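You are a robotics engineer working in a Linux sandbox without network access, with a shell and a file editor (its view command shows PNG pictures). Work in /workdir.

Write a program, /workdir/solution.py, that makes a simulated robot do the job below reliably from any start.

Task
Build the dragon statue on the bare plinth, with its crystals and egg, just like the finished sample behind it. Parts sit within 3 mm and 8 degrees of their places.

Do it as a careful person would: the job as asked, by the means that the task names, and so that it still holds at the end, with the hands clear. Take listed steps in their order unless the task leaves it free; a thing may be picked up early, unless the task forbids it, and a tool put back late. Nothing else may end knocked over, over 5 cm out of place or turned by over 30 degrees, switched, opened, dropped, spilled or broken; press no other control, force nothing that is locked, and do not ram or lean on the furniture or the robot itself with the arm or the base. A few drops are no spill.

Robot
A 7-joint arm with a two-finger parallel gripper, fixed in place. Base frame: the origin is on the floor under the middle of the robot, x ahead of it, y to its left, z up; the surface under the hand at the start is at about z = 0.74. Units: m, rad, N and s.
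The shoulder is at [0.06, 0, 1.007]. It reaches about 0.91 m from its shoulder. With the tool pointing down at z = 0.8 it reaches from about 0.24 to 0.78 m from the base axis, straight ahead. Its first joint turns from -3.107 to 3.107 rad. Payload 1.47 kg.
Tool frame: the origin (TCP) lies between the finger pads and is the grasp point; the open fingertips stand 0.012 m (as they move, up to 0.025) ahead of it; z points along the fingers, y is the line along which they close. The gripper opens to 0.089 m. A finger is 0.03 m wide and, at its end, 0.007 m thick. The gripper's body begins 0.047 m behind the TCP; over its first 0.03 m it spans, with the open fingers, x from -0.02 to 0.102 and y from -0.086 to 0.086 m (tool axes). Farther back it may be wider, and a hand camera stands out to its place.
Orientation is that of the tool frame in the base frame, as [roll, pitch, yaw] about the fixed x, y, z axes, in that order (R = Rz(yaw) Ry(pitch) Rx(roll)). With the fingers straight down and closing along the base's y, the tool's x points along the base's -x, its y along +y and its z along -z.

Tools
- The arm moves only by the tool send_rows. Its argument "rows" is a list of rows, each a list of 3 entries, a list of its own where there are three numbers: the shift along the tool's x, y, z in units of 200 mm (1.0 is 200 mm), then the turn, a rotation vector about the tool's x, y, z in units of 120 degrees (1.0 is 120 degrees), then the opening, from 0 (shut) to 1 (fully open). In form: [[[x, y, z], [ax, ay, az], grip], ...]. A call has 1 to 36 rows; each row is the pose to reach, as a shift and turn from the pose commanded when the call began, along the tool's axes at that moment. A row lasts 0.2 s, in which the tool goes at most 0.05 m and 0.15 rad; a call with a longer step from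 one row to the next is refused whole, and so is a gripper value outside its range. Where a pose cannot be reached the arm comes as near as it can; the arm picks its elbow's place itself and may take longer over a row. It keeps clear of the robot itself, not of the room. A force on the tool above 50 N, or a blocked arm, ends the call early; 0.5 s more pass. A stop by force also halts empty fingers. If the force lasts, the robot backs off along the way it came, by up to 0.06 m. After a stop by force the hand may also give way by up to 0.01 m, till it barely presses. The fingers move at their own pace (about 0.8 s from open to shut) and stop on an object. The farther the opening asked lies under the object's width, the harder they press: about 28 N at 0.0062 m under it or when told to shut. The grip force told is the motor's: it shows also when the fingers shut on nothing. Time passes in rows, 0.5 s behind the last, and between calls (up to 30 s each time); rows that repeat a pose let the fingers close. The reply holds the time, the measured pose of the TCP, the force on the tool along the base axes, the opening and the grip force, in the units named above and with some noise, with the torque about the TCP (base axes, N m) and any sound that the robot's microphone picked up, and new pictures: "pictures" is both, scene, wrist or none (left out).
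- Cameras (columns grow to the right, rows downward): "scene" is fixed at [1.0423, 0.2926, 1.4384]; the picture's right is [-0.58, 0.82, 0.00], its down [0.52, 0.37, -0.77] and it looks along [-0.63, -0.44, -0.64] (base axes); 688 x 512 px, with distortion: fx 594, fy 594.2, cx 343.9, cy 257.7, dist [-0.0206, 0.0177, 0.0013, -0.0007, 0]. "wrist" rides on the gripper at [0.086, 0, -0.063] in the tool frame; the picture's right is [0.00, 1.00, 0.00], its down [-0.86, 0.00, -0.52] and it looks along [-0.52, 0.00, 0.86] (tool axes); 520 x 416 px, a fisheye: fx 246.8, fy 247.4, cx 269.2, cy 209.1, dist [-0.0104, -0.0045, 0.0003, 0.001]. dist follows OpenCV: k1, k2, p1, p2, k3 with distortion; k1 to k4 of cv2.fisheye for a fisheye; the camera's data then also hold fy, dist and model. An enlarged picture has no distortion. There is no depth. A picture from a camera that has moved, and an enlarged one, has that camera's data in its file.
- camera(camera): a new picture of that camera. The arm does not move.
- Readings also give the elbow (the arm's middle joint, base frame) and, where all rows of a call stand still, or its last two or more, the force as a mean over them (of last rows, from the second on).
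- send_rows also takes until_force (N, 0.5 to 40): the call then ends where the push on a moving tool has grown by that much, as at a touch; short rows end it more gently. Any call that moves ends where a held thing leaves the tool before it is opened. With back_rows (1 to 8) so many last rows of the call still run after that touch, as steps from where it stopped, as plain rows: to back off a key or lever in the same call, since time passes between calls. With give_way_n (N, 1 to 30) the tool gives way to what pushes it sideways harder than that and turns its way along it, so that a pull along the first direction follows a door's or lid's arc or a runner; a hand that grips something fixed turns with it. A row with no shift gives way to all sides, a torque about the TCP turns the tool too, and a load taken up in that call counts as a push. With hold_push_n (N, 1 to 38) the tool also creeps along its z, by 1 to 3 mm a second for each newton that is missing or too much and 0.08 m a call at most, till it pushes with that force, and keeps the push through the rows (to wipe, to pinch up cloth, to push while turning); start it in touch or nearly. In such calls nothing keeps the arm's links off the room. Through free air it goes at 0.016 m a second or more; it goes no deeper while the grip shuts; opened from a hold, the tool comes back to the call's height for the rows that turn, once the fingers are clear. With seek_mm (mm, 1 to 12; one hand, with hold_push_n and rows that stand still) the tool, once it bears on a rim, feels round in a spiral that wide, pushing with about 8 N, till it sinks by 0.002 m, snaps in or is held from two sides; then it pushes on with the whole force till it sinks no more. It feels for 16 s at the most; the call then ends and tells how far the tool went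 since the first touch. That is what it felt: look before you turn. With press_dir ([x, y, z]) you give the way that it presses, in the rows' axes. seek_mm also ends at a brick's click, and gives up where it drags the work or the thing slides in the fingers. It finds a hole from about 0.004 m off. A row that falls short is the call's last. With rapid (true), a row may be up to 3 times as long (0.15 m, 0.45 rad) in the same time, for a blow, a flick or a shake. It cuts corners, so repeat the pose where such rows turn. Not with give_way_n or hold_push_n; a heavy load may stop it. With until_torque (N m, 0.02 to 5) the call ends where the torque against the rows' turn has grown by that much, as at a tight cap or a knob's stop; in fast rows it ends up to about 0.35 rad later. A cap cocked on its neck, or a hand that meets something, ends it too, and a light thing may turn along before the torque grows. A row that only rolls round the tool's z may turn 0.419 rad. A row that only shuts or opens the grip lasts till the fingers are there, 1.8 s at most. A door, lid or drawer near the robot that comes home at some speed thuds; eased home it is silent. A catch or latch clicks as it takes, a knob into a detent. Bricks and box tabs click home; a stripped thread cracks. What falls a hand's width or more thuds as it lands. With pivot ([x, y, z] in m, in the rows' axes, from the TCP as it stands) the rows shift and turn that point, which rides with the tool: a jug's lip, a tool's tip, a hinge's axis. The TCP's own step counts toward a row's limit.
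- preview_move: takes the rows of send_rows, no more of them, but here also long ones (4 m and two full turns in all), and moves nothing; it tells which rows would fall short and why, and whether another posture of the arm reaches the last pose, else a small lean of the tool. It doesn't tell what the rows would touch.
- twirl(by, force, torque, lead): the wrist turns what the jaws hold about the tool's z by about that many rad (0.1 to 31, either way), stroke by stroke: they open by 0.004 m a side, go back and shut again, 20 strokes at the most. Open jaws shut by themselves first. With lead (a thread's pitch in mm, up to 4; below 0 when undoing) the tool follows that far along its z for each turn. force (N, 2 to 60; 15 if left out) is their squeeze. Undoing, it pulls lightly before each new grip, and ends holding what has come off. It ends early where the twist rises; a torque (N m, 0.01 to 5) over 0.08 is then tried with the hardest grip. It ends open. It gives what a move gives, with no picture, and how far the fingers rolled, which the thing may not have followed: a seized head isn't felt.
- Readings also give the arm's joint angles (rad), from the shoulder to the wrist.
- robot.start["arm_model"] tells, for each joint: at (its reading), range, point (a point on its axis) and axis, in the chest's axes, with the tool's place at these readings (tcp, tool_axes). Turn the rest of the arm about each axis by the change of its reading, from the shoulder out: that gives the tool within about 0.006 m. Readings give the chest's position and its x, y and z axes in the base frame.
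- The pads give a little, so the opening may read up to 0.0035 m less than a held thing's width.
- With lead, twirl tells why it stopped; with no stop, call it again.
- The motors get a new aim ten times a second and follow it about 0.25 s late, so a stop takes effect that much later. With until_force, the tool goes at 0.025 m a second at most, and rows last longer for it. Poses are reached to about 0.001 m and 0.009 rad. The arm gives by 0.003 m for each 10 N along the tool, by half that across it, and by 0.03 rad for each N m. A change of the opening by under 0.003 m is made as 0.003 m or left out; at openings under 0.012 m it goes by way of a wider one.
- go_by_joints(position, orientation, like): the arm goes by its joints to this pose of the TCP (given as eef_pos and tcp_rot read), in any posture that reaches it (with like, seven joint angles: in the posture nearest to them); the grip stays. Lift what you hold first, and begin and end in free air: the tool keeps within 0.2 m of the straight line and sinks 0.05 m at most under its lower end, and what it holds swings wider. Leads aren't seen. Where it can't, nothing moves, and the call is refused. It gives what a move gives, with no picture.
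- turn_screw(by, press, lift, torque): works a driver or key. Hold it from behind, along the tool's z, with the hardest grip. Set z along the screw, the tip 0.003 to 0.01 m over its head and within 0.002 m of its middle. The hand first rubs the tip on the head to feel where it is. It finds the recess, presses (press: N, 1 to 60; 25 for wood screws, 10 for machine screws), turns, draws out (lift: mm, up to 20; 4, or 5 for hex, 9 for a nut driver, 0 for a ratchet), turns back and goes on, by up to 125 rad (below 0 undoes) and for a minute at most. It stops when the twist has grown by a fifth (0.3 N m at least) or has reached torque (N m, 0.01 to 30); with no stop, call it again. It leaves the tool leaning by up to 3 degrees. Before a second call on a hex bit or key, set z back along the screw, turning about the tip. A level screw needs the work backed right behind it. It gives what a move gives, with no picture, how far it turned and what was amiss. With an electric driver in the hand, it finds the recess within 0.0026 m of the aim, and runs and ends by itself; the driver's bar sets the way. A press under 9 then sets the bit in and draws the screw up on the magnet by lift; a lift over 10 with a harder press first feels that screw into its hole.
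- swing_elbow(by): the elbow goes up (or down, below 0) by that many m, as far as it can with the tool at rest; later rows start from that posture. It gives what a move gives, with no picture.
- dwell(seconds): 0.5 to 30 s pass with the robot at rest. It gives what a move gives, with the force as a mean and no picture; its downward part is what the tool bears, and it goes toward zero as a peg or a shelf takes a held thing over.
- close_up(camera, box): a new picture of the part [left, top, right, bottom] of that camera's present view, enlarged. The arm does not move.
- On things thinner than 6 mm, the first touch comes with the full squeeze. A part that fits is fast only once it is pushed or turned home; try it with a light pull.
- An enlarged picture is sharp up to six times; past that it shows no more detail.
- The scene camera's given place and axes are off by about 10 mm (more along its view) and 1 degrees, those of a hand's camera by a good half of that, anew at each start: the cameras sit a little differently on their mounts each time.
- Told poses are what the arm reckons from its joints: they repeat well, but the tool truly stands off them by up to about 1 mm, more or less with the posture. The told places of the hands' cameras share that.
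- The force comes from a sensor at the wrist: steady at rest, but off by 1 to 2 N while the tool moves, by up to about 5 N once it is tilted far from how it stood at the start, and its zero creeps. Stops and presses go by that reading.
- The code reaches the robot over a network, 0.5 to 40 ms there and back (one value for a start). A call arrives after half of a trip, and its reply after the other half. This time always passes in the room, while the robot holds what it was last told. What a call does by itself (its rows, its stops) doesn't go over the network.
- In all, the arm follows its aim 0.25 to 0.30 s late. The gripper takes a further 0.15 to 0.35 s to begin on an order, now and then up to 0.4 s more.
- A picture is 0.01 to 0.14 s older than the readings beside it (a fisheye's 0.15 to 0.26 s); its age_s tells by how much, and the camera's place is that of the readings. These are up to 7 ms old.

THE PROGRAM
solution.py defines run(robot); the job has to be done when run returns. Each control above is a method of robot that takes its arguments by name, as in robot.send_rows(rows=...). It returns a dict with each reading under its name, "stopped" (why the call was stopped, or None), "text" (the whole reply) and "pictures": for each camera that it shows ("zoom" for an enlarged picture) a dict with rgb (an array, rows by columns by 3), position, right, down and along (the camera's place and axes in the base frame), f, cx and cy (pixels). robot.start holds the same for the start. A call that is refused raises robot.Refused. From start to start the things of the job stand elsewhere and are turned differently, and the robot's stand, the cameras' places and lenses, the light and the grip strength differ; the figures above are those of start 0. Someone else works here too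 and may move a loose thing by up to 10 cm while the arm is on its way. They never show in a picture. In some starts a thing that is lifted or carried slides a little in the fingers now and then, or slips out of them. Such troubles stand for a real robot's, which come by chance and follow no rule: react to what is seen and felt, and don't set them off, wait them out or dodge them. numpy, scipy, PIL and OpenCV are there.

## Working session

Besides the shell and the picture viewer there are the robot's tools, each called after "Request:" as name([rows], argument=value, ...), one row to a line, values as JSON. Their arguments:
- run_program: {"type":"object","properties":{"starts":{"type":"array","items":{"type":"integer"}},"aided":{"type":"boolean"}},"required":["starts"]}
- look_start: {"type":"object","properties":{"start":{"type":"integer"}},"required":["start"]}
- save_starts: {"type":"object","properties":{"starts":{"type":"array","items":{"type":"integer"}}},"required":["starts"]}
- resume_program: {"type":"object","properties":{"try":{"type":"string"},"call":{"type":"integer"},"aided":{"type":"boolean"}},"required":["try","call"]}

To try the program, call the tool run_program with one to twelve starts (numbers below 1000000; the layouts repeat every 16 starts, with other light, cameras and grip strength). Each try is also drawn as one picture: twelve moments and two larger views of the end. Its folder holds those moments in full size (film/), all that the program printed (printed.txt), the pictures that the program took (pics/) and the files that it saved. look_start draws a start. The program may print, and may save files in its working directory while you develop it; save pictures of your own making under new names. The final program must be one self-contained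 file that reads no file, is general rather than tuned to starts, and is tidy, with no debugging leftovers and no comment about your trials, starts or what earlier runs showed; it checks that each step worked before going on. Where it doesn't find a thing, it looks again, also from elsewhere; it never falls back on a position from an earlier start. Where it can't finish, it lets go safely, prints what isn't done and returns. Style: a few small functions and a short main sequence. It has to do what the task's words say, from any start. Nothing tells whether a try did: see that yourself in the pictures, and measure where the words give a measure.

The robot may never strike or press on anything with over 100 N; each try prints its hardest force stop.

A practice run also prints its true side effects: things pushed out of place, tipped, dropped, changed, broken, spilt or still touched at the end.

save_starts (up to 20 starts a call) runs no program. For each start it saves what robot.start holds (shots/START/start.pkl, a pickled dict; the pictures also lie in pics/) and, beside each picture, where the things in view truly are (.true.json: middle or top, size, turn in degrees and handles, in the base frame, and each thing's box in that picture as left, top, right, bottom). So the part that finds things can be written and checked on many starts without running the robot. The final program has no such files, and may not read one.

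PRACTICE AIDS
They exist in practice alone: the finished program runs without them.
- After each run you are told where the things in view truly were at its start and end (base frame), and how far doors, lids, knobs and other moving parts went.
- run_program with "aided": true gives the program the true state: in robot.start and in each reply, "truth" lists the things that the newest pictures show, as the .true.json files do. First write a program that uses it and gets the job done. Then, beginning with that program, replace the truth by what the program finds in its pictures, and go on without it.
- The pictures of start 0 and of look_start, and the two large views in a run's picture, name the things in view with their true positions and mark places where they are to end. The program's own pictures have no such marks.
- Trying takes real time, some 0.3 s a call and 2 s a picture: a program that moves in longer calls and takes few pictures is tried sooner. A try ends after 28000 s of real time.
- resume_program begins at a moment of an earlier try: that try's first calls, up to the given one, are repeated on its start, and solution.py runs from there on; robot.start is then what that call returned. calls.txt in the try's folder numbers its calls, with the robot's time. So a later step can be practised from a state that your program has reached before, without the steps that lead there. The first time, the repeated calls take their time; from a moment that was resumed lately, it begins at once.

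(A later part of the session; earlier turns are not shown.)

Request:
run_program(starts=[48,49,50,51,52,53], aided=true)

```text
start 48: the program ran to its end; ended at 5563 s after 3407 calls; force stops 0; side effects: none; picture: runs/020_start48/film.png
truly, at the start (base frame, m): dragon body middle [0.535, 0.062, 0.803], turned -90.0 degrees; dragon tail middle [0.533, -0.319, 0.793], turned -90.0 degrees; tall crystal middle [0.53, -0.43, 0.799], turned -90.0 degrees; short crystal middle [0.63, 0.15, 0.788], turned -90.0 degrees; dragon egg middle [0.53, 0.155, 0.785], turned -90.0 degrees; right dragon wing middle [0.712, -0.346, 0.817], turned -90.0 degrees; left dragon wing middle [0.713, 0.084, 0.817], turned -90.0 degrees; dragon neck middle [0.628, -0.41, 0.792], turned 0.0 degrees; dragon head middle [0.62, 0.046, 0.79], turned -90.0 degrees; reel deck wind button middle [0.482, 0.525, 0.894], slid to -0.0 (shut 0.0, open 0.002); reel deck rewind button middle [0.44, 0.525, 0.894], slid to -0.0 (shut 0.0, open 0.002); reel deck play button middle [0.524, 0.525, 0.894], slid to -0.0 (shut 0.0, open 0.002); reel deck stop button middle [0.566, 0.525, 0.894], slid to -0.0 (shut 0.0, open 0.002); reel deck zero button middle [0.608, 0.525, 0.894], slid to -0.0 (shut 0.0, open 0.002); red patch plug middle [0.702, 0.264, 0.747], turned -180.0 degrees; red patch lead middle [0.745, 0.37, 0.743]
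truly, at the end (base frame, m): dragon body middle [0.65, -0.137, 0.813], turned -90.0 degrees; dragon tail middle [0.633, -0.216, 0.803], turned -90.0 degrees; tall crystal middle [0.678, -0.062, 0.809], turned -90.0 degrees; short crystal middle [0.603, -0.062, 0.798], turned -90.0 degrees; dragon egg middle [0.595, -0.128, 0.795], turned -90.0 degrees; right dragon wing middle [0.78, -0.365, 0.76], turned -24.0 degrees; left dragon wing middle [0.614, -0.183, 0.899], turned -90.0 degrees; dragon neck middle [0.65, -0.117, 0.876], turned -90.0 degrees; dragon head middle [0.65, -0.105, 0.924], turned -90.0 degrees; bare dragon plinth middle [0.64, -0.14, 0.77], turned -90.0 degrees; figurine board middle [0.62, -0.14, 0.764], turned -90.0 degrees
truly, parts that move: reel deck wind button slides from 0 (shut) to 2 (open) mm: -0 at the start, -0 to -0 on the way, -0 at the end; reel deck rewind button slides from 0 (shut) to 2 (open) mm: -0 at the start, -0 to -0 on the way, -0 at the end; reel deck play button slides from 0 (shut) to 2 (open) mm: -0 at the start, -0 to -0 on the way, -0 at the end; reel deck stop button slides from 0 (shut) to 2 (open) mm: -0 at the start, -0 to -0 on the way, -0 at the end; reel deck zero button slides from 0 (shut) to 2 (open) mm: -0 at the start, -0 to -0 on the way, -0 at the end
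Not in place: right wing

start 49: the program ran to its end; ended at 2837 s after 1895 calls; force stops 0; side effects: none; picture: runs/020_start49/film.png
truly, at the start (base frame, m): dragon body middle [0.485, 0.012, 0.803], turned -90.0 degrees; dragon tail middle [0.483, -0.369, 0.793], turned -90.0 degrees; tall crystal middle [0.48, -0.48, 0.799], turned -90.0 degrees; short crystal middle [0.58, 0.1, 0.788], turned -90.0 degrees; dragon egg middle [0.48, 0.105, 0.785], turned -90.0 degrees; right dragon wing middle [0.661, -0.396, 0.817], turned -90.0 degrees; left dragon wing middle [0.663, 0.034, 0.817], turned -90.0 degrees; dragon neck middle [0.578, -0.46, 0.792], turned 0.0 degrees; dragon head middle [0.57, -0.005, 0.79], turned -90.0 degrees; reel deck wind button middle [0.432, 0.475, 0.894], slid to -0.0 (shut 0.0, open 0.002); reel deck rewind button middle [0.39, 0.475, 0.894], slid to -0.0 (shut 0.0, open 0.002); reel deck play button middle [0.474, 0.475, 0.894], slid to -0.0 (shut 0.0, open 0.002); reel deck stop button middle [0.516, 0.475, 0.894], slid to -0.0 (shut 0.0, open 0.002); reel deck zero button middle [0.558, 0.475, 0.894], slid to -0.0 (shut 0.0, open 0.002); red patch plug middle [0.652, 0.214, 0.747], turned 180.0 degrees; red patch lead middle [0.695, 0.32, 0.743]
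truly, at the end (base frame, m): dragon body middle [0.594, -0.19, 0.813], turned -92.0 degrees; dragon tail middle [0.577, -0.268, 0.803], turned -90.0 degrees; tall crystal middle [0.623, -0.114, 0.809], turned -91.0 degrees; short crystal middle [0.547, -0.113, 0.798], turned -91.0 degrees; dragon egg middle [0.538, -0.179, 0.795], turned -91.0 degrees; right dragon wing middle [0.658, -0.15, 0.782], turned -143.0 degrees; left dragon wing middle [0.556, -0.235, 0.899], turned -92.0 degrees; dragon neck middle [0.595, -0.169, 0.876], turned -92.0 degrees; dragon head middle [0.589, -0.047, 0.767], turned 34.0 degrees; bare dragon plinth middle [0.584, -0.192, 0.77], turned -91.0 degrees; figurine board middle [0.57, -0.19, 0.764], turned -90.0 degrees
truly, parts that move: reel deck wind button slides from 0 (shut) to 2 (open) mm: -0 at the start, -0 to -0 on the way, -0 at the end; reel deck rewind button slides from 0 (shut) to 2 (open) mm: -0 at the start, -0 to -0 on the way, -0 at the end; reel deck play button slides from 0 (shut) to 2 (open) mm: -0 at the start, -0 to -0 on the way, -0 at the end; reel deck stop button slides from 0 (shut) to 2 (open) mm: -0 at the start, -0 to -0 on the way, -0 at the end; reel deck zero button slides from 0 (shut) to 2 (open) mm: -0 at the start, -0 to -0 on the way, -0 at the end
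there is no way to take the right wing
there is no way to take the head
there is no way to take the head
there is no way to take the right wing
there is no way to take the head
Not in place: right wing, head

start 50: the program ran to its end; ended at 2035 s after 1292 calls; force stops 0; side effects: none; picture: runs/020_start50/film.png
truly, at the start (base frame, m): dragon body middle [0.535, 0.012, 0.803], turned -90.0 degrees; dragon tail middle [0.533, -0.369, 0.793], turned -90.0 degrees; tall crystal middle [0.53, -0.48, 0.799], turned -90.0 degrees; short crystal middle [0.63, 0.1, 0.788], turned -90.0 degrees; dragon egg middle [0.53, 0.105, 0.785], turned -90.0 degrees; right dragon wing middle [0.711, -0.396, 0.817], turned -90.0 degrees; left dragon wing middle [0.713, 0.034, 0.817], turned -90.0 degrees; dragon neck middle [0.628, -0.46, 0.792], turned 0.0 degrees; dragon head middle [0.62, -0.005, 0.79], turned -90.0 degrees; red patch plug middle [0.702, 0.214, 0.747], turned 180.0 degrees; bare dragon plinth middle [0.64, -0.19, 0.77], turned -90.0 degrees; figurine board middle [0.62, -0.19, 0.764], turned -90.0 degrees; reel deck rewind button middle [0.44, 0.475, 0.894], slid to -0.0 (shut 0.0, open 0.002); reel deck wind button middle [0.482, 0.475, 0.894], slid to -0.0 (shut 0.0, open 0.002); reel deck play button middle [0.524, 0.475, 0.894], slid to -0.0 (shut 0.0, open 0.002); reel deck stop button middle [0.566, 0.475, 0.894], slid to -0.0 (shut 0.0, open 0.002)
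truly, at the end (base frame, m): dragon body middle [0.65, -0.188, 0.813], turned -91.0 degrees; dragon tail middle [0.633, -0.267, 0.803], turned -90.0 degrees; tall crystal middle [0.678, -0.112, 0.809], turned -90.0 degrees; short crystal middle [0.603, -0.112, 0.798], turned -90.0 degrees; dragon egg middle [0.594, -0.179, 0.795], turned -90.0 degrees; right dragon wing middle [0.686, -0.234, 0.899], turned -91.0 degrees; left dragon wing middle [0.613, -0.234, 0.899], turned -91.0 degrees; dragon neck middle [0.65, -0.167, 0.876], turned -92.0 degrees; dragon head middle [0.651, -0.156, 0.924], turned -92.0 degrees; bare dragon plinth middle [0.64, -0.19, 0.77], turned -90.0 degrees; figurine board middle [0.62, -0.19, 0.764], turned -90.0 degrees
truly, parts that move: reel deck rewind button slides from 0 (shut) to 2 (open) mm: -0 at the start, -0 to -0 on the way, -0 at the end; reel deck wind button slides from 0 (shut) to 2 (open) mm: -0 at the start, -0 to -0 on the way, -0 at the end; reel deck play button slides from 0 (shut) to 2 (open) mm: -0 at the start, -0 to -0 on the way, -0 at the end; reel deck stop button slides from 0 (shut) to 2 (open) mm: -0 at the start, -0 to -0 on the way, -0 at the end; reel deck zero button slides from 0 (shut) to 2 (open) mm: -0 at the start, -0 to -0 on the way, -0 at the end
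Not in place: neck

start 51: the program ran to its end; ended at 1383 s after 835 calls; force stops 0; side effects: none; picture: runs/020_start51/film.png
truly, at the start (base frame, m): dragon body middle [0.485, 0.112, 0.803], turned -90.0 degrees; dragon tail middle [0.483, -0.269, 0.793], turned -90.0 degrees; tall crystal middle [0.48, -0.38, 0.799], turned -90.0 degrees; short crystal middle [0.58, 0.2, 0.788], turned -90.0 degrees; dragon egg middle [0.48, 0.205, 0.785], turned -90.0 degrees; right dragon wing middle [0.662, -0.296, 0.817], turned -90.0 degrees; left dragon wing middle [0.663, 0.134, 0.817], turned -90.0 degrees; dragon neck middle [0.578, -0.36, 0.792], turned 0.0 degrees; dragon head middle [0.57, 0.096, 0.79], turned -90.0 degrees; reel deck rewind button middle [0.39, 0.575, 0.894], slid to -0.0 (shut 0.0, open 0.002); reel deck wind button middle [0.432, 0.575, 0.894], slid to -0.0 (shut 0.0, open 0.002); reel deck play button middle [0.474, 0.575, 0.894], slid to -0.0 (shut 0.0, open 0.002); reel deck stop button middle [0.516, 0.575, 0.894], slid to -0.0 (shut 0.0, open 0.002); reel deck zero button middle [0.558, 0.575, 0.894], slid to -0.0 (shut 0.0, open 0.002); reel deck speed knob middle [0.145, 0.575, 0.9], turned to 0.0 degrees (shut 0.0, open 60.0); red patch plug middle [0.652, 0.314, 0.747], turned -180.0 degrees
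truly, at the end (base frame, m): dragon body middle [0.6, -0.088, 0.813], turned -90.0 degrees; dragon tail middle [0.584, -0.166, 0.803], turned -90.0 degrees; tall crystal middle [0.628, -0.012, 0.809], turned -90.0 degrees; short crystal middle [0.553, -0.012, 0.798], turned -90.0 degrees; dragon egg middle [0.544, -0.078, 0.795], turned -90.0 degrees; right dragon wing middle [0.636, -0.134, 0.899], turned -90.0 degrees; left dragon wing middle [0.564, -0.134, 0.899], turned -90.0 degrees; dragon neck middle [0.6, -0.068, 0.876], turned -90.0 degrees; dragon head middle [0.6, 0.063, 0.767], turned 22.0 degrees; bare dragon plinth middle [0.59, -0.09, 0.77], turned -90.0 degrees; figurine board middle [0.57, -0.09, 0.764], turned -90.0 degrees
truly, parts that move: reel deck rewind button slides from 0 (shut) to 2 (open) mm: -0 at the start, -0 to -0 on the way, -0 at the end; reel deck wind button slides from 0 (shut) to 2 (open) mm: -0 at the start, -0 to -0 on the way, -0 at the end; reel deck play button slides from 0 (shut) to 2 (open) mm: -0 at the start, -0 to -0 on the way, -0 at the end; reel deck stop button slides from 0 (shut) to 2 (open) mm: -0 at the start, -0 to -0 on the way, -0 at the end; reel deck zero button slides from 0 (shut) to 2 (open) mm: -0 at the start, -0 to -0 on the way, -0 at the end; reel deck speed knob turns from 0 (shut) to 60 (open) degrees: 0 at the start, 0 to 0 on the way, 0 at the end
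there is no way to take the head
there is no way to take the head
there is no way to take the head
Not in place: head

start 52: the program ran to its end; ended at 932 s after 582 calls; force stops 0; side effects: none; picture: runs/020_start52/film.png
truly, at the start (base frame, m): dragon body middle [0.435, 0.062, 0.803], turned -90.0 degrees; dragon tail middle [0.433, -0.319, 0.793], turned -90.0 degrees; tall crystal middle [0.43, -0.43, 0.799], turned -90.0 degrees; short crystal middle [0.53, 0.15, 0.788], turned -90.0 degrees; dragon egg middle [0.43, 0.155, 0.785], turned -90.0 degrees; right dragon wing middle [0.611, -0.346, 0.817], turned -90.0 degrees; left dragon wing middle [0.614, 0.084, 0.817], turned -90.0 degrees; dragon neck middle [0.528, -0.41, 0.792], turned 0.0 degrees; dragon head middle [0.52, 0.046, 0.79], turned -90.0 degrees; bare dragon plinth middle [0.54, -0.14, 0.77], turned -90.0 degrees; figurine board middle [0.52, -0.14, 0.764], turned -90.0 degrees; sample dragon statue middle [0.786, -0.042, 0.841], turned -84.0 degrees; red patch plug middle [0.602, 0.264, 0.747], turned 180.0 degrees
truly, at the end (base frame, m): dragon body middle [0.55, -0.138, 0.813], turned -90.0 degrees; dragon tail middle [0.533, -0.216, 0.803], turned -90.0 degrees; tall crystal middle [0.578, -0.062, 0.809], turned -90.0 degrees; short crystal middle [0.502, -0.062, 0.798], turned -90.0 degrees; dragon egg middle [0.494, -0.128, 0.795], turned -90.0 degrees; right dragon wing middle [0.586, -0.185, 0.899], turned -90.0 degrees; left dragon wing middle [0.513, -0.184, 0.899], turned -90.0 degrees; dragon neck middle [0.55, -0.117, 0.876], turned -90.0 degrees; dragon head middle [0.55, -0.106, 0.924], turned -88.0 degrees; bare dragon plinth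 middle [0.54, -0.14, 0.77], turned -90.0 degrees; figurine board middle [0.52, -0.14, 0.764], turned -90.0 degrees; sample dragon statue middle [0.786, -0.042, 0.841], turned -84.0 degrees
truly, parts that move: reel deck zero button slides from 0 (shut) to 2 (open) mm: -0 at the start, -0 to -0 on the way, -0 at the end; reel deck wind button slides from 0 (shut) to 2 (open) mm: -0 at the start, -0 to -0 on the way, -0 at the end; reel deck play button slides from 0 (shut) to 2 (open) mm: -0 at the start, -0 to -0 on the way, -0 at the end; reel deck stop button slides from 0 (shut) to 2 (open) mm: -0 at the start, -0 to -0 on the way, -0 at the end
The statue is built.

start 53: the program ran to its end; ended at 965 s after 627 calls; force stops 0; side effects: none; picture: runs/020_start53/film.png
truly, at the start (base frame, m): dragon body middle [0.535, 0.012, 0.803], turned -90.0 degrees; dragon tail middle [0.533, -0.369, 0.793], turned -90.0 degrees; tall crystal middle [0.53, -0.48, 0.799], turned -90.0 degrees; short crystal middle [0.63, 0.1, 0.788], turned -90.0 degrees; dragon egg middle [0.53, 0.105, 0.785], turned -90.0 degrees; right dragon wing middle [0.711, -0.396, 0.817], turned -90.0 degrees; left dragon wing middle [0.713, 0.034, 0.817], turned -90.0 degrees; dragon neck middle [0.628, -0.46, 0.792], turned 0.0 degrees; dragon head middle [0.62, -0.005, 0.79], turned -90.0 degrees; bare dragon plinth middle [0.64, -0.19, 0.77], turned -90.0 degrees; figurine board middle [0.62, -0.19, 0.764], turned -90.0 degrees
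truly, at the end (base frame, m): dragon body middle [0.65, -0.188, 0.813], turned -91.0 degrees; dragon tail middle [0.634, -0.267, 0.803], turned -90.0 degrees; tall crystal middle [0.678, -0.112, 0.809], turned -90.0 degrees; short crystal middle [0.603, -0.112, 0.798], turned -90.0 degrees; dragon egg middle [0.594, -0.178, 0.795], turned -90.0 degrees; right dragon wing middle [0.686, -0.235, 0.899], turned -91.0 degrees; left dragon wing middle [0.613, -0.233, 0.899], turned -91.0 degrees; dragon neck middle [0.651, -0.167, 0.876], turned -91.0 degrees; dragon head middle [0.651, -0.155, 0.924], turned -90.0 degrees; bare dragon plinth middle [0.64, -0.19, 0.77], turned -90.0 degrees; figurine board middle [0.62, -0.19, 0.764], turned -90.0 degrees
truly, parts that move: reel deck stop button slides from 0 (shut) to 2 (open) mm: -0 at the start, -0 to -0 on the way, -0 at the end; reel deck play button slides from 0 (shut) to 2 (open) mm: -0 at the start, -0 to -0 on the way, -0 at the end; reel deck wind button slides from 0 (shut) to 2 (open) mm: -0 at the start, -0 to -0 on the way, -0 at the end
The statue is built.
```

```bash
cd /workdir && cat runs/020_start52/log.txt | cut -c1-210
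```

```text
   6.5 match_plinth 0.64 [ 535. -145.  784.] 90.0 (0.1s)
  34.7 calibrate [ 538.2 -140.3  784. ] 90.24 mount [-7.9  1.  -3.3] [ 0.4  0.3 -0.7] share 0.98 (0.8s)
  89.8 survey tail:1.6 egg:2.2 short crystal:2.3 tall crystal:1.0 body:2.7 neck:1.6 right wing:2.2 left wing:4.1 head:2.4 clutter 4140 (13.4s)
 130.6 calibrate [ 538.6 -140.3  784.3] 90.11 mount [-7.3  1.5 -3.4] [ 0.4  0.3 -0.5] share 1.00 (1.3s)
 130.6 ==== tail call 85
 147.6 locate tail 0.88 [ 448.7 -310.1  774.2] yaw 90 tilt 0.7 | err [-1.7 -0.5  0.8] true yaw -90.0 tilt 0 age 0 p30 (0.8s)
 147.6 plan goal cost 0.0 rise 0 lean 5 roll 1.2 width 20.0 risk 0.0 () | pick lean 5 roll 1.0 of 58 (0.1s)
 162.3 pick True opening 19.8 of 20.0 (0.0s)
 166.6 see_in_hand moved [ 0.8  1.2 -0.3] [-2.7 -0.1  0. ] share 0.93 open 19.8 [ 547.  -205.2  834.4] yaw 90 tilt 2.7 | err [-2.5  0.4 -0. ] true yaw -90.0 tilt 4 age 0 p31 (0.1s)
 166.6 plan goal cost 0.0 rise 0 lean 6 roll 1.2 width 19.8 risk 0.0 [] (0.0s)
 183.7 sink -0.7 (0.0s)
 187.1 plug_in True (0.1s)
 207.3 locate tail 0.86 [ 548.6 -206.5  784. ] yaw 91 tilt 0.6 | err [-1.8 -0.1  0.7] true yaw -90.0 tilt 0 age 0 p34 (0.7s)
 207.3   seated True [-0.3  0.1 -0.3] [0.3 0.4 0.8] call 135
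 207.3 ==== egg call 135
 224.3 locate egg 0.85 [428.4 155.3 774.4] yaw 90 tilt 3.0 | err [-2.  -0.1  0.9] true yaw -90.0 tilt 0 age 0 p37 (0.4s)
 224.3 plan goal cost 0.0 rise 0 lean 0 roll -1.9 width 24.6 risk 0.0 () | pick lean 0 roll -1.2 of 116 (0.0s)
 240.8 pick True opening 25.6 of 24.6 (0.1s)
 246.9 see_in_hand moved [-0.5 -0.1  0.3] [-3.3 -1.1 -0.5] share 0.11 open 25.6 [ 491.2 -129.3  834.3] yaw 90 tilt 3.5 | err [-0.5 -0.5  0.9] true yaw -90.0 tilt 4 age 0 p38 (1.9s)
 246.9 plan goal cost 0.0 rise 0 lean 3 roll -1.9 width 25.6 risk 0.0 [] (0.0s)
 262.0 sink -0.1 (0.0s)
 265.4 plug_in True (0.0s)
 283.6 locate egg 0.93 [ 493.3 -128.2  784.6] yaw 90 tilt 2.0 | err [-1.1 -0.2  1.2] true yaw -90.0 tilt 0 age 0 p41 (0.3s)
 283.6   seated True [ 0.2 -0.7  0.2] [-2.  -0.2 -0.6] call 179
 283.6 ==== short crystal call 179
 299.6 locate short crystal 0.79 [529.3 149.9 775.2] yaw 89 tilt 1.3 | err [-1.  -0.1  1.1] true yaw -90.0 tilt 0 age 0 p44 (0.4s)
 299.6 plan goal cost 0.0 rise 0 lean 0 roll -0.1 width 19.2 risk 0.0 () | pick lean 0 roll 0.3 of 116 (0.0s)
 314.8 pick True opening 18.2 of 19.2 (0.0s)
 320.1 see_in_hand moved [-0.3  0.1  0.6] [ 0.7 -0.5  0. ] share 0.00 open 18.2 [499.8 -62.8 834.7] yaw 90 tilt 0.6 | err [-0.1  0.1  1.6] true yaw -90.0 tilt 1 age 0 p45 (1.7s)
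 320.1 plan goal cost 0.0 rise 0 lean 1 roll -0.1 width 18.2 risk 0.0 [] (0.0s)
 337.7 sink 1.3 (0.0s)
 340.9 plug_in True (0.1s)
 363.8 locate short crystal 0.95 [500.3 -62.2 785.4] yaw 91 tilt 0.4 | err [-1.6 -0.1  1.3] true yaw -90.0 tilt 0 age 0 p48 (0.3s)
 363.8   seated True [0.2 0.1 1. ] [0.3 0.2 1. ] call 228
 363.8 ==== tall crystal call 228
 377.7 locate tall crystal 0.95 [ 428.9 -430.6  774.9] yaw 91 tilt 0.3 | err [-1.2 -0.5  0.9] true yaw -90.0 tilt 0 age 0 p51 (0.3s)
 377.7 plan goal cost 0.0 rise 0 lean 0 roll -0.1 width 19.1 risk 0.0 () | pick lean 0 roll -0.9 of 116 (0.0s)
 389.9 pick True opening 18.2 of 19.1 (0.0s)
 396.6 see_in_hand moved [-0.1 -0.   0.3] [ 0.4  0.2 -0.2] share 0.77 open 18.2 [576.2 -61.9 834.6] yaw 90 tilt 0.6 | err [-1.6  0.2  0.6] true yaw -90.0 tilt 0 age 0 p52 (0.1s)
 396.6 plan goal cost 0.0 rise 0 lean 0 roll -0.1 width 18.2 risk 0.0 [] (0.0s)
 409.4 sink 0.5 (0.0s)
 413.1 plug_in True (0.0s)
 433.1 locate tall crystal 0.94 [576.7 -62.5 785.1] yaw 90 tilt 0.3 | err [-1.4 -0.5  1.1] true yaw -90.0 tilt 0 age 0 p55 (0.3s)
 433.1   seated True [-0.3 -0.3  0.7] [-0.2 -0.1  0.1] call 272
 433.1 ==== body call 272
 452.0 locate body 0.84 [433.6  59.7 774.6] yaw 90 tilt 0.5 | err [-1.6 -0.2  1. ] true yaw -90.0 tilt 0 age 0 p58 (1.5s)
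 452.0 plan goal cost 0.0 rise 0 lean 0 roll 1.3 width 49.1 risk 0.0 () | pick lean 0 roll 1.7 of 58 (0.0s)
 470.1 pick True opening 48.3 of 49.1 (0.1s)
 475.6 see_in_hand moved [ 0.3  1.4 -0.8] [-0.1  0.1 -0.2] share 0.92 open 48.3 [ 547.4 -139.6  833.3] yaw 90 tilt 0.2 | err [-1.7  0.4 -0.3] true yaw -90.0 tilt 0 age 0 p59 (0.1s)
 475.6 plan goal cost 0.0 rise 0 lean 0 roll 1.3 width 48.3 risk 0.0 [] (0.0s)
 492.2 sink -0.3 (0.0s)
 495.6 plug_in True (0.1s)
 515.5 locate body 0.90 [ 548.9 -140.5  784.5] yaw 89 tilt 0.1 | err [-1.  -0.4  0.9] true yaw -90.0 tilt 0 age 0 p62 (1.4s)
 515.5   seated True [-0.2 -0.3  0.2] [ 0.1 -0.1 -0.7] call 321
 515.5 ==== neck call 321
 531.1 locate neck 0.88 [ 528.9 -410.2  774.8] yaw -179 tilt 0.4 | err [-1.8 -0.2  0.9] true yaw 0.0 tilt 0 age 0 p65 (0.7s)
 531.1 plan goal cost 0.0 rise 0 lean 0 roll -1.8 width 21.6 risk 0.0 () | pick lean 0 roll 2.4 of 58 (0.0s)
 543.1 pick True opening 21.8 of 21.6 (0.0s)
 558.9 see_in_hand moved [-0.  -0.5  1.8] [-1.4  0.2  0.4] share 0.51 open 21.8 [ 549.7 -119.4  909.5] yaw 90 tilt 1.2 | err [0.3 2.4 1.6] true yaw -90.0 tilt 0 age 0 p66 (2.7s)
 558.9 plan goal cost 0.0 rise 0 lean 1 roll -1.8 width 21.8 risk 0.0 [] (0.0s)
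 577.7 sink 2.3 (0.0s)
 581.5 plug_in True (0.1s)
 599.3 locate neck 0.93 [ 547.8 -121.1  858.8] yaw 96 tilt 1.3 | err [-1.1 -0.1  0.9] true yaw -90.0 tilt 0 age 0 p69 (0.8s)
 599.3   seated True [-1.9  0.7  0.5] [1.  0.9 5.7] call 370
 599.3 ==== right wing call 370
 613.9 locate right wing 0.94 [ 588.6 -311.   774.5] yaw 90 tilt 0.1 | err [-1.8 -0.8  0.2] true yaw -90.0 tilt 0 age 0 p72 (1.2s)
 613.9 plan goal cost 0.0 rise 0 lean 0 roll 0.7 width 11.5 risk 0.0 () | pick lean 0 roll 0.5 of 58 (0.0s)
 629.6 pick True opening 12.5 of 11.5 (0.0s)
 634.3 see_in_hand moved [ 1.4 -1.2 -0.8] [-1.9 -1.5  1.5] share 0.80 open 12.2 [ 561.9 -144.3  906.8] yaw 91 tilt 2.2 | err [-1.1  0.2 -1.6] true yaw -88.0 tilt 2 age 0 p73 (0.1s)
 634.3 plan goal cost 0.0 rise 0 lean 2 roll 0.7 width 12.2 risk 0.0 [] (0.0s)
 647.8 sink -0.9 (0.0s)
 651.8 plug_in True (0.0s)
 673.6 locate right wing 0.84 [ 560.  -146.   858.7] yaw 90 tilt 5.0 | err [-1.7 -0.1 -1.2] true yaw -90.0 tilt 5 age 0 p76 (1.3s)
 673.6   seated True [-0.8  0.6  0.4] [ 4.  -3.  -0.3] call 415
 673.6 ==== left wing call 415
 693.6 locate left wing 0.80 [633.3 119.5 774.2] yaw 90 tilt 0.5 | err [-1.4 -0.7 -0.2] true yaw -90.0 tilt 0 age 0 p79 (1.2s)
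 693.6 plan goal cost 0.0 rise 0 lean 2 roll -1.3 width 11.2 risk 0.0 () | pick lean 3 roll -0.8 of 58 (1.2s)
 711.6 pick True opening 12.2 of 11.2 (0.0s)
 718.2 see_in_hand moved [-0.6  1.  -0.3] [ 0.6  0.9 -0.7] share 0.82 open 12.2 [ 536.7 -145.6  907.4] yaw 89 tilt 0.9 | err [-2.6 -0.5 -0.2] true yaw -90.0 tilt 1 age 0 p80 (0.1s)
 718.2 plan goal cost 0.0 rise 0 lean 4 roll -1.3 width 12.2 risk 0.0 [] (0.0s)
 729.0 sink 12.0 (0.0s)
 739.7 sink 12.0 (0.0s)
 753.0 sink -1.0 (0.0s)
 756.6 plug_in True (0.1s)
 776.7 locate left wing 0.88 [ 535.9 -146.3  859.4] yaw 90 tilt 4.6 | err [-1.4 -0.6 -0.5] true yaw -90.0 tilt 5 age 0 p83 (1.3s)
 776.7   seated True [-1.1  0.6  1. ] [-3.2 -3.3 -0.1] call 480
 776.7 ==== head call 480
 793.6 locate head 0.90 [518.4  39.6 774.8] yaw 90 tilt 1.3 | err [-1.9  0.1  0.8] true yaw -90.0 tilt 0 age 0 p86 (0.6s)
 793.6 plan goal cost 1.0 rise 2 lean 0 roll 1.3 width 26.7 risk 0.0 () | pick lean 0 roll 1.7 of 58 (0.2s)
 805.3 pick True opening 24.0 of 26.7 (0.0s)
 810.4 see_in_hand moved [-0.5  1.5 -0.1] [0.7 0.6 0.3] share 0.75 open 24.0 [ 547.8 -111.6  960.4] yaw 93 tilt 1.0 | err [-1.4 -0.   0.5] true yaw -87.0 tilt 2 age 0 p87 (0.1s)
 810.4 plan goal cost 1.0 rise 2 lean 1 roll 1.3 width 24.0 risk 0.0 [] (0.0s)
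 823.5 sink 1.1 (0.0s)
 827.3 plug_in True (0.0s)
 847.3 locate head 0.88 [ 548.4 -112.1  908.3] yaw 93 tilt 0.6 | err [-2.  -0.6  0.4] true yaw -88.0 tilt 0 age 0 p90 (0.8s)
 847.3   seated True [-0.8  0.1  0. ] [-0.5  0.4  2.4] call 524
 876.9       inspect tail 0.91 [ 548.2 -207.   783.8] yaw 91 tilt 1.6 | err [-2.2 -0.2  0.5] true yaw -90.0 tilt 0 age 0 off [-0.7  0.4 -0.5]
 876.9       inspect egg 0.79 [ 493.2 -129.1  783.2] yaw 89 tilt 3.4 | err [-1.4 -0.9 -0.3] true yaw -90.0 tilt 0 age 0 off [-0.7 -0.7 -1.2]
 876.9       inspect short crystal 0.84 [499.6 -62.6 784. ] yaw 91 tilt 0.4 | err [-2.5 -0.7 -0.1] true yaw -90.0 tilt 0 age 0 off [-0.3  0.8 -0.3]
 876.9       inspect tall crystal 0.79 [575.8 -62.5 784.8] yaw 91 tilt 0.3 | err [-2.1 -0.5  0.8] true yaw -90.0 tilt 0 age 0 off [-0.3  0.7  0.5]
 876.9       inspect body 0.80 [ 547.7 -140.7  783.8] yaw 89 tilt 0.4 | err [-2.1 -0.7  0.2] true yaw -90.0 tilt 0 age 0 off [-0.4  0.8 -0.6]
 876.9       inspect neck 0.83 [ 546.6 -121.1  854.6] yaw 95 tilt 2.4 | err [-2.9 -1.5 -3.3] true yaw -90.0 tilt 0 age 0 off [-1.9  1.9 -3.7]
 876.9       inspect right wing 0.89 [ 560.5 -146.2  859.1] yaw 90 tilt 4.8 | err [-1.6 -0.5 -0.7] true yaw -90.0 tilt 5 age 0 off [-1.   0.1  0.8]
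 876.9       inspect left wing 0.88 [ 536.  -146.   859.6] yaw 90 tilt 4.7 | err [-1.5 -1.3 -0.4] true yaw -90.0 tilt 5 age 0 off [-0.7  0.6  1.2]
 876.9       inspect head 0.82 [ 547.8 -111.8  908.1] yaw 92 tilt 0.4 | err [-2.4 -0.6  0.2] true yaw -88.0 tilt 0 age 0 off [-0.5  0.7 -0.3]
 876.9 INSPECT ['neck']
 876.9 ==== neck call 548
 895.0 locate neck 0.83 [ 548.  -118.3  857.5] yaw 95 tilt 2.4 | err [-2.1  0.7 -0.3] true yaw -90.0 tilt 0 age 0 p101 (1.0s)
 895.0   seated True [ 1.   0.5 -0.8] [ 0.2 -2.4  4.9] call 557
 927.4       inspect tail 0.83 [ 548.3 -206.7  783.7] yaw 92 tilt 2.0 | err [-2.2 -0.1  0.3] true yaw -90.0 tilt 0 age 0 off [-0.5  0.4 -0.6]
 927.4       inspect egg 0.80 [ 493.  -127.7  783.6] yaw 90 tilt 3.6 | err [-1.5 -0.2  0.2] true yaw -90.0 tilt 0 age 0 off [ 0.7 -0.5 -0.7]
 927.4       inspect short crystal 0.85 [499.5 -62.6 784.2] yaw 89 tilt 0.3 | err [-2.5 -0.7  0.1] true yaw -90.0 tilt 0 age 0 off [-0.2  0.9 -0.1]
 927.4       inspect tall crystal 0.86 [575.7 -62.4 784.3] yaw 90 tilt 0.6 | err [-2.1 -0.6  0.3] true yaw -90.0 tilt 0 age 0 off [-0.2  0.7 -0. ]
 927.4       inspect body 0.78 [ 548.  -140.6  783.9] yaw 90 tilt 0.2 | err [-2.1 -0.5  0.3] true yaw -90.0 tilt 0 age 0 off [-0.3  0.6 -0.5]
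 927.4       inspect neck 0.66 [ 547.2 -119.6  856.2] yaw 94 tilt 1.8 | err [-2.6 -0.3 -1.6] true yaw -90.0 tilt 0 age 0 off [-0.4  1.4 -2.1]
 927.4       inspect right wing 0.84 [ 560.5 -146.2  858.9] yaw 90 tilt 4.5 | err [-1.7 -0.4 -0.7] true yaw -90.0 tilt 5 age 0 off [-1.   0.1  0.6]
 927.4       inspect left wing 0.85 [ 535.8 -146.2  859.4] yaw 90 tilt 4.7 | err [-1.7 -1.4 -0.6] true yaw -90.0 tilt 5 age 0 off [-0.9  0.7  1. ]
 927.4       inspect head 0.79 [ 548.  -111.5  907.5] yaw 92 tilt 1.6 | err [-2.3 -0.6 -0.2] true yaw -88.0 tilt 0 age 0 off [-0.3  0.5 -0.8]
 927.4 INSPECT []
 931.7 END
```

```bash
cd /workdir && sed -n '/==== right wing/,$p' runs/020_start48/log.txt | cut -c1-190 | grep -v inspect | head -90
```

```text
1819.8 ==== right wing call 1121
1837.2 locate right wing 0.98 [ 689.5 -309.7  773.9] yaw 90 tilt 0.4 | err [-0.9  0.3 -0.5] true yaw -90.0 tilt 0 age 0 p236 (1.3s)
1837.2 plan goal cost 0.0 rise 0 lean 5 roll 0.8 width 11.5 risk 0.0 () | pick lean 5 roll 0.6 of 58 (0.0s)
1851.8 pick True opening 12.0 of 11.5 (0.0s)
1856.6 see_in_hand moved [-0.3 -0.  -0.5] [ 0.3  0.4 -0.5] share 0.91 open 12.0 [ 660.9 -145.4  906.7] yaw 89 tilt 0.3 | err [-0.7 -0.3 -1.5] true yaw -90.0 tilt 1 age 0 p237 (0.1s)
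1856.6 plan goal cost 0.0 rise 0 lean 5 roll 0.8 width 12.0 risk 0.0 [] (0.0s)
1868.2 sink 28.6 (0.0s)
1893.5 sink 15.6 (0.1s)
1903.7 sink 18.5 (0.0s)
1913.7 sink 18.2 (0.0s)
1923.8 sink 18.0 (0.0s)
1939.8 sink 15.9 (0.0s)
1950.2 sink 20.2 (0.0s)
1960.4 sink 17.4 (0.0s)
1970.5 sink 18.9 (0.0s)
1980.5 sink 17.1 (0.0s)
1990.5 sink 19.3 (0.0s)
1991.3 plug_in False (0.4s)
1993.8 see_in_hand moved [-33.8 -28.7 -11.9] [-30.9  40.    3.4] share 0.19 open 12.0 [ 690.  -178.7  895.5] yaw 80 tilt 50.6 | err [  2.9   0.3 -11.5] true yaw -93.0 tilt 23 age 0 p238 (4.6
1993.8 plan NONE ['goal'] (3.7s)
2010.6 set_down True (0.0s)
2062.6 identify right wing 0.59 [ 755.7 -371.3  724.5] yaw 165 tilt 54.5 | err [ -8.3   7.7 -23.6] true yaw -1.0 tilt 89 age 0 p250 (13.3s)
2081.9 match_plinth 0.30 [ 639.2 -139.9  783.6] 89.8 (0.0s)
2105.6 calibrate [ 638.8 -139.2  783.7] 89.82 mount [4.8 6.2 0.4] [ 0.9  0.2 -0.2] share 0.82 (0.8s)
2105.6 follow_plinth moved [-0.4  0.7  0.1] 0.0 (1.2s)
2105.6 plan board cost 11.0 rise 23 lean 24 roll -1.3 width 13.1 risk 9.1 () | pick lean 27 roll -0.5 of 1060 (4.4s)
2118.9 pick False opening 26.0 of 13.1 (0.0s)
2141.5 locate right wing 0.69 [ 755.7 -371.7  724.8] yaw 165 tilt 55.5 | err [ -8.    7.2 -24. ] true yaw -1.0 tilt 89 age 0 p260 (1.1s)
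2149.3 match_plinth 0.30 [ 638.8 -139.2  783.7] 89.8 (0.0s)
2173.1 calibrate [ 638.8 -139.2  783.8] 89.79 mount [4.8 6.2 0.4] [ 0.9  0.2 -0.2] share 0.87 (0.9s)
2173.1 follow_plinth moved [0. 0. 0.] -0.0 (1.3s)
2173.1 plan board cost 10.7 rise 24 lean 21 roll -1.5 width 12.5 risk 9.3 () | pick lean 27 roll -0.7 of 1030 (4.3s)
2191.8 pick False opening 0.0 of 12.5 (0.0s)
2215.9 locate right wing 0.72 [ 744.2 -366.2  725.4] yaw 159 tilt 55.2 | err [ -7.3   8.7 -23.4] true yaw -7.0 tilt 89 age 0 p270 (1.0s)
2223.7 match_plinth 0.29 [ 638.8 -139.2  783.8] 89.8 (0.0s)
2249.1 calibrate [ 638.7 -139.1  783.6] 89.78 mount [4.8 6.2 0.4] [ 0.9  0.2 -0.2] share 0.83 (0.9s)
2249.1 follow_plinth moved [-0.1  0.1 -0.1] -0.0 (1.4s)
2249.1 plan board cost 13.7 rise 11 lean 48 roll -0.8 width 16.4 risk 8.4 () | pick lean 36 roll -0.2 of 1072 (4.6s)
2263.5 pick False opening 29.7 of 16.4 (0.0s)
2290.3 locate right wing 0.71 [ 744.1 -366.6  725.8] yaw 159 tilt 55.4 | err [ -7.6   8.7 -23.1] true yaw -7.0 tilt 89 age 0 p280 (1.1s)
2298.0 match_plinth 0.30 [ 638.7 -139.1  783.6] 89.8 (0.0s)
2321.9 calibrate [ 638.8 -139.1  783.7] 89.84 mount [4.8 6.2 0.4] [ 0.9  0.2 -0.2] share 0.86 (0.9s)
2321.9 follow_plinth moved [ 0.1 -0.   0.1] 0.1 (1.3s)
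2321.9 plan board cost 13.5 rise 21 lean 56 roll -2.7 width 13.2 risk 9.9 () | pick lean 27 roll -0.7 of 1038 (4.3s)
2340.7 pick False opening 0.0 of 13.2 (0.0s)
2364.7 locate right wing 0.74 [ 744.6 -369.8  725.1] yaw 164 tilt 55.2 | err [ -6.6   8.3 -23.7] true yaw -2.0 tilt 89 age 0 p290 (1.1s)
2372.5 match_plinth 0.30 [ 638.8 -139.1  783.7] 89.8 (0.0s)
2397.9 calibrate [ 638.7 -139.2  783.7] 89.78 mount [4.8 6.2 0.4] [ 0.9  0.2 -0.2] share 0.79 (0.8s)
2397.9 follow_plinth moved [-0.1 -0.1 -0. ] -0.1 (1.2s)
2397.9 plan board cost 12.5 rise 11 lean 50 roll -2.3 width 6.8 risk 8.1 () | pick lean 36 roll -0.8 of 1062 (4.1s)
2417.0 pick False opening 0.0 of 6.8 (0.0s)
2445.4 locate right wing 0.72 [ 734.8 -364.9  726.1] yaw 156 tilt 55.9 | err [ -7.1   8.4 -24.7] true yaw -9.0 tilt 91 age 0 p300 (1.1s)
2452.7 match_plinth 0.30 [ 638.7 -139.2  783.7] 89.8 (0.0s)
2476.7 calibrate [ 638.7 -139.1  783.6] 89.81 mount [4.8 6.2 0.4] [ 0.9  0.2 -0.2] share 0.82 (0.9s)
2476.7 follow_plinth moved [-0.   0.  -0.1] 0.0 (1.4s)
2476.7 plan board cost 14.8 rise 21 lean 55 roll -1.4 width 6.4 risk 7.3 () | pick lean 36 roll -0.7 of 1074 (4.5s)
2491.2 pick False opening 19.3 of 6.4 (0.0s)
2517.5 locate right wing 0.72 [ 734.5 -364.6  726.5] yaw 156 tilt 56.0 | err [ -7.4   8.8 -24.4] true yaw -9.0 tilt 91 age 0 p310 (1.1s)
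2524.9 match_plinth 0.29 [ 638.7 -139.1  783.6] 89.8 (0.0s)
2550.3 calibrate [ 638.8 -139.2  783.5] 89.83 mount [4.8 6.2 0.4] [ 0.9  0.2 -0.2] share 0.81 (0.9s)
2550.3 follow_plinth moved [ 0.1 -0.  -0.1] 0.0 (1.3s)
2550.3 plan board cost 13.5 rise 24 lean 56 roll -2.2 width 6.6 risk 6.3 () | pick lean 45 roll -0.8 of 1062 (4.3s)
2569.5 pick False opening 0.0 of 6.6 (0.0s)
2597.9 locate right wing 0.73 [ 730.4 -361.1  726.8] yaw 153 tilt 56.2 | err [ -7.    9.3 -24.5] true yaw -11.0 tilt 92 age 0 p320 (1.1s)
2605.3 match_plinth 0.30 [ 638.8 -139.2  783.5] 89.8 (0.0s)
2629.1 calibrate [ 638.8 -139.1  783.8] 89.83 mount [4.8 6.2 0.4] [ 0.9  0.2 -0.2] share 0.84 (0.9s)
2629.1 follow_plinth moved [0.1 0.1 0.3] -0.0 (1.3s)
2629.1   seated False [-216.7  -70.2 -131. ] [51.2 29.4 58.6] call 1622
2629.1 ==== left wing call 1622
2646.0 locate left wing 0.95 [733.4 120.3 773.8] yaw 90 tilt 0.3 | err [-1.3  0.3 -0.5] true yaw -90.0 tilt 0 age 0 p330 (1.1s)
2646.0 plan goal cost 0.0 rise 0 lean 0 roll -1.3 width 11.2 risk 0.0 () | pick lean 0 roll -0.8 of 58 (0.0s)
2661.5 pick True opening 12.0 of 11.2 (0.1s)
2667.3 see_in_hand moved [-0.8  0.4 -1.3] [0.2 0.8 1.6] share 0.73 open 12.0 [ 636.5 -144.8  906.6] yaw 91 tilt 0.8 | err [-0.4 -0.6 -1.1] true yaw -90.0 tilt 1 age 0 p331 (0.1s)
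2667.3 plan goal cost 0.0 rise 0 lean 1 roll -1.2 width 12.0 risk 0.0 [] (0.0s)
2677.5 sink 18.8 (0.0s)
2687.5 sink 19.2 (0.0s)
2697.6 sink 17.6 (0.0s)
2707.3 sink 19.0 (0.0s)
2717.2 sink 18.0 (0.0s)
2727.2 sink 20.2 (0.0s)
2741.2 sink 15.9 (0.0s)
2751.4 sink 19.4 (0.0s)
2765.1 sink 16.6 (0.0s)
2775.1 sink 18.9 (0.0s)
2785.0 sink 17.7 (0.0s)
2785.8 plug_in False (0.5s)
2788.2 see_in_hand moved [-14.6  10.1  -0. ] [10.5 15.9 -0.8] share 0.82 open 12.0 [ 627.  -157.5  906.9] yaw 91 tilt 19.5 | err [-5.3 -6.2 -6.6] true yaw -88.0 tilt 24 age 0 p332 (5.0s)
2788.2 plan goal cost 0.0 rise 0 lean 20 roll -1.3 width 12.0 risk 0.0 ['goal'] (0.0s)
2796.3 see_in_hand moved [ 0.7  0.2 -0.1] [-0.1 -0.6 -0.1] share 0.77 open 12.0 [ 637.8 -141.9  907.2] yaw 90 tilt 0.3 | err [-3.3 -4.  -9.3] true yaw -89.0 tilt 5 age 0 p333 (0.1s)
2796.3 plan goal cost 0.0 rise 0 lean 19 roll -1.3 width 12.0 risk 0.0 ['goal'] (0.0s)
```

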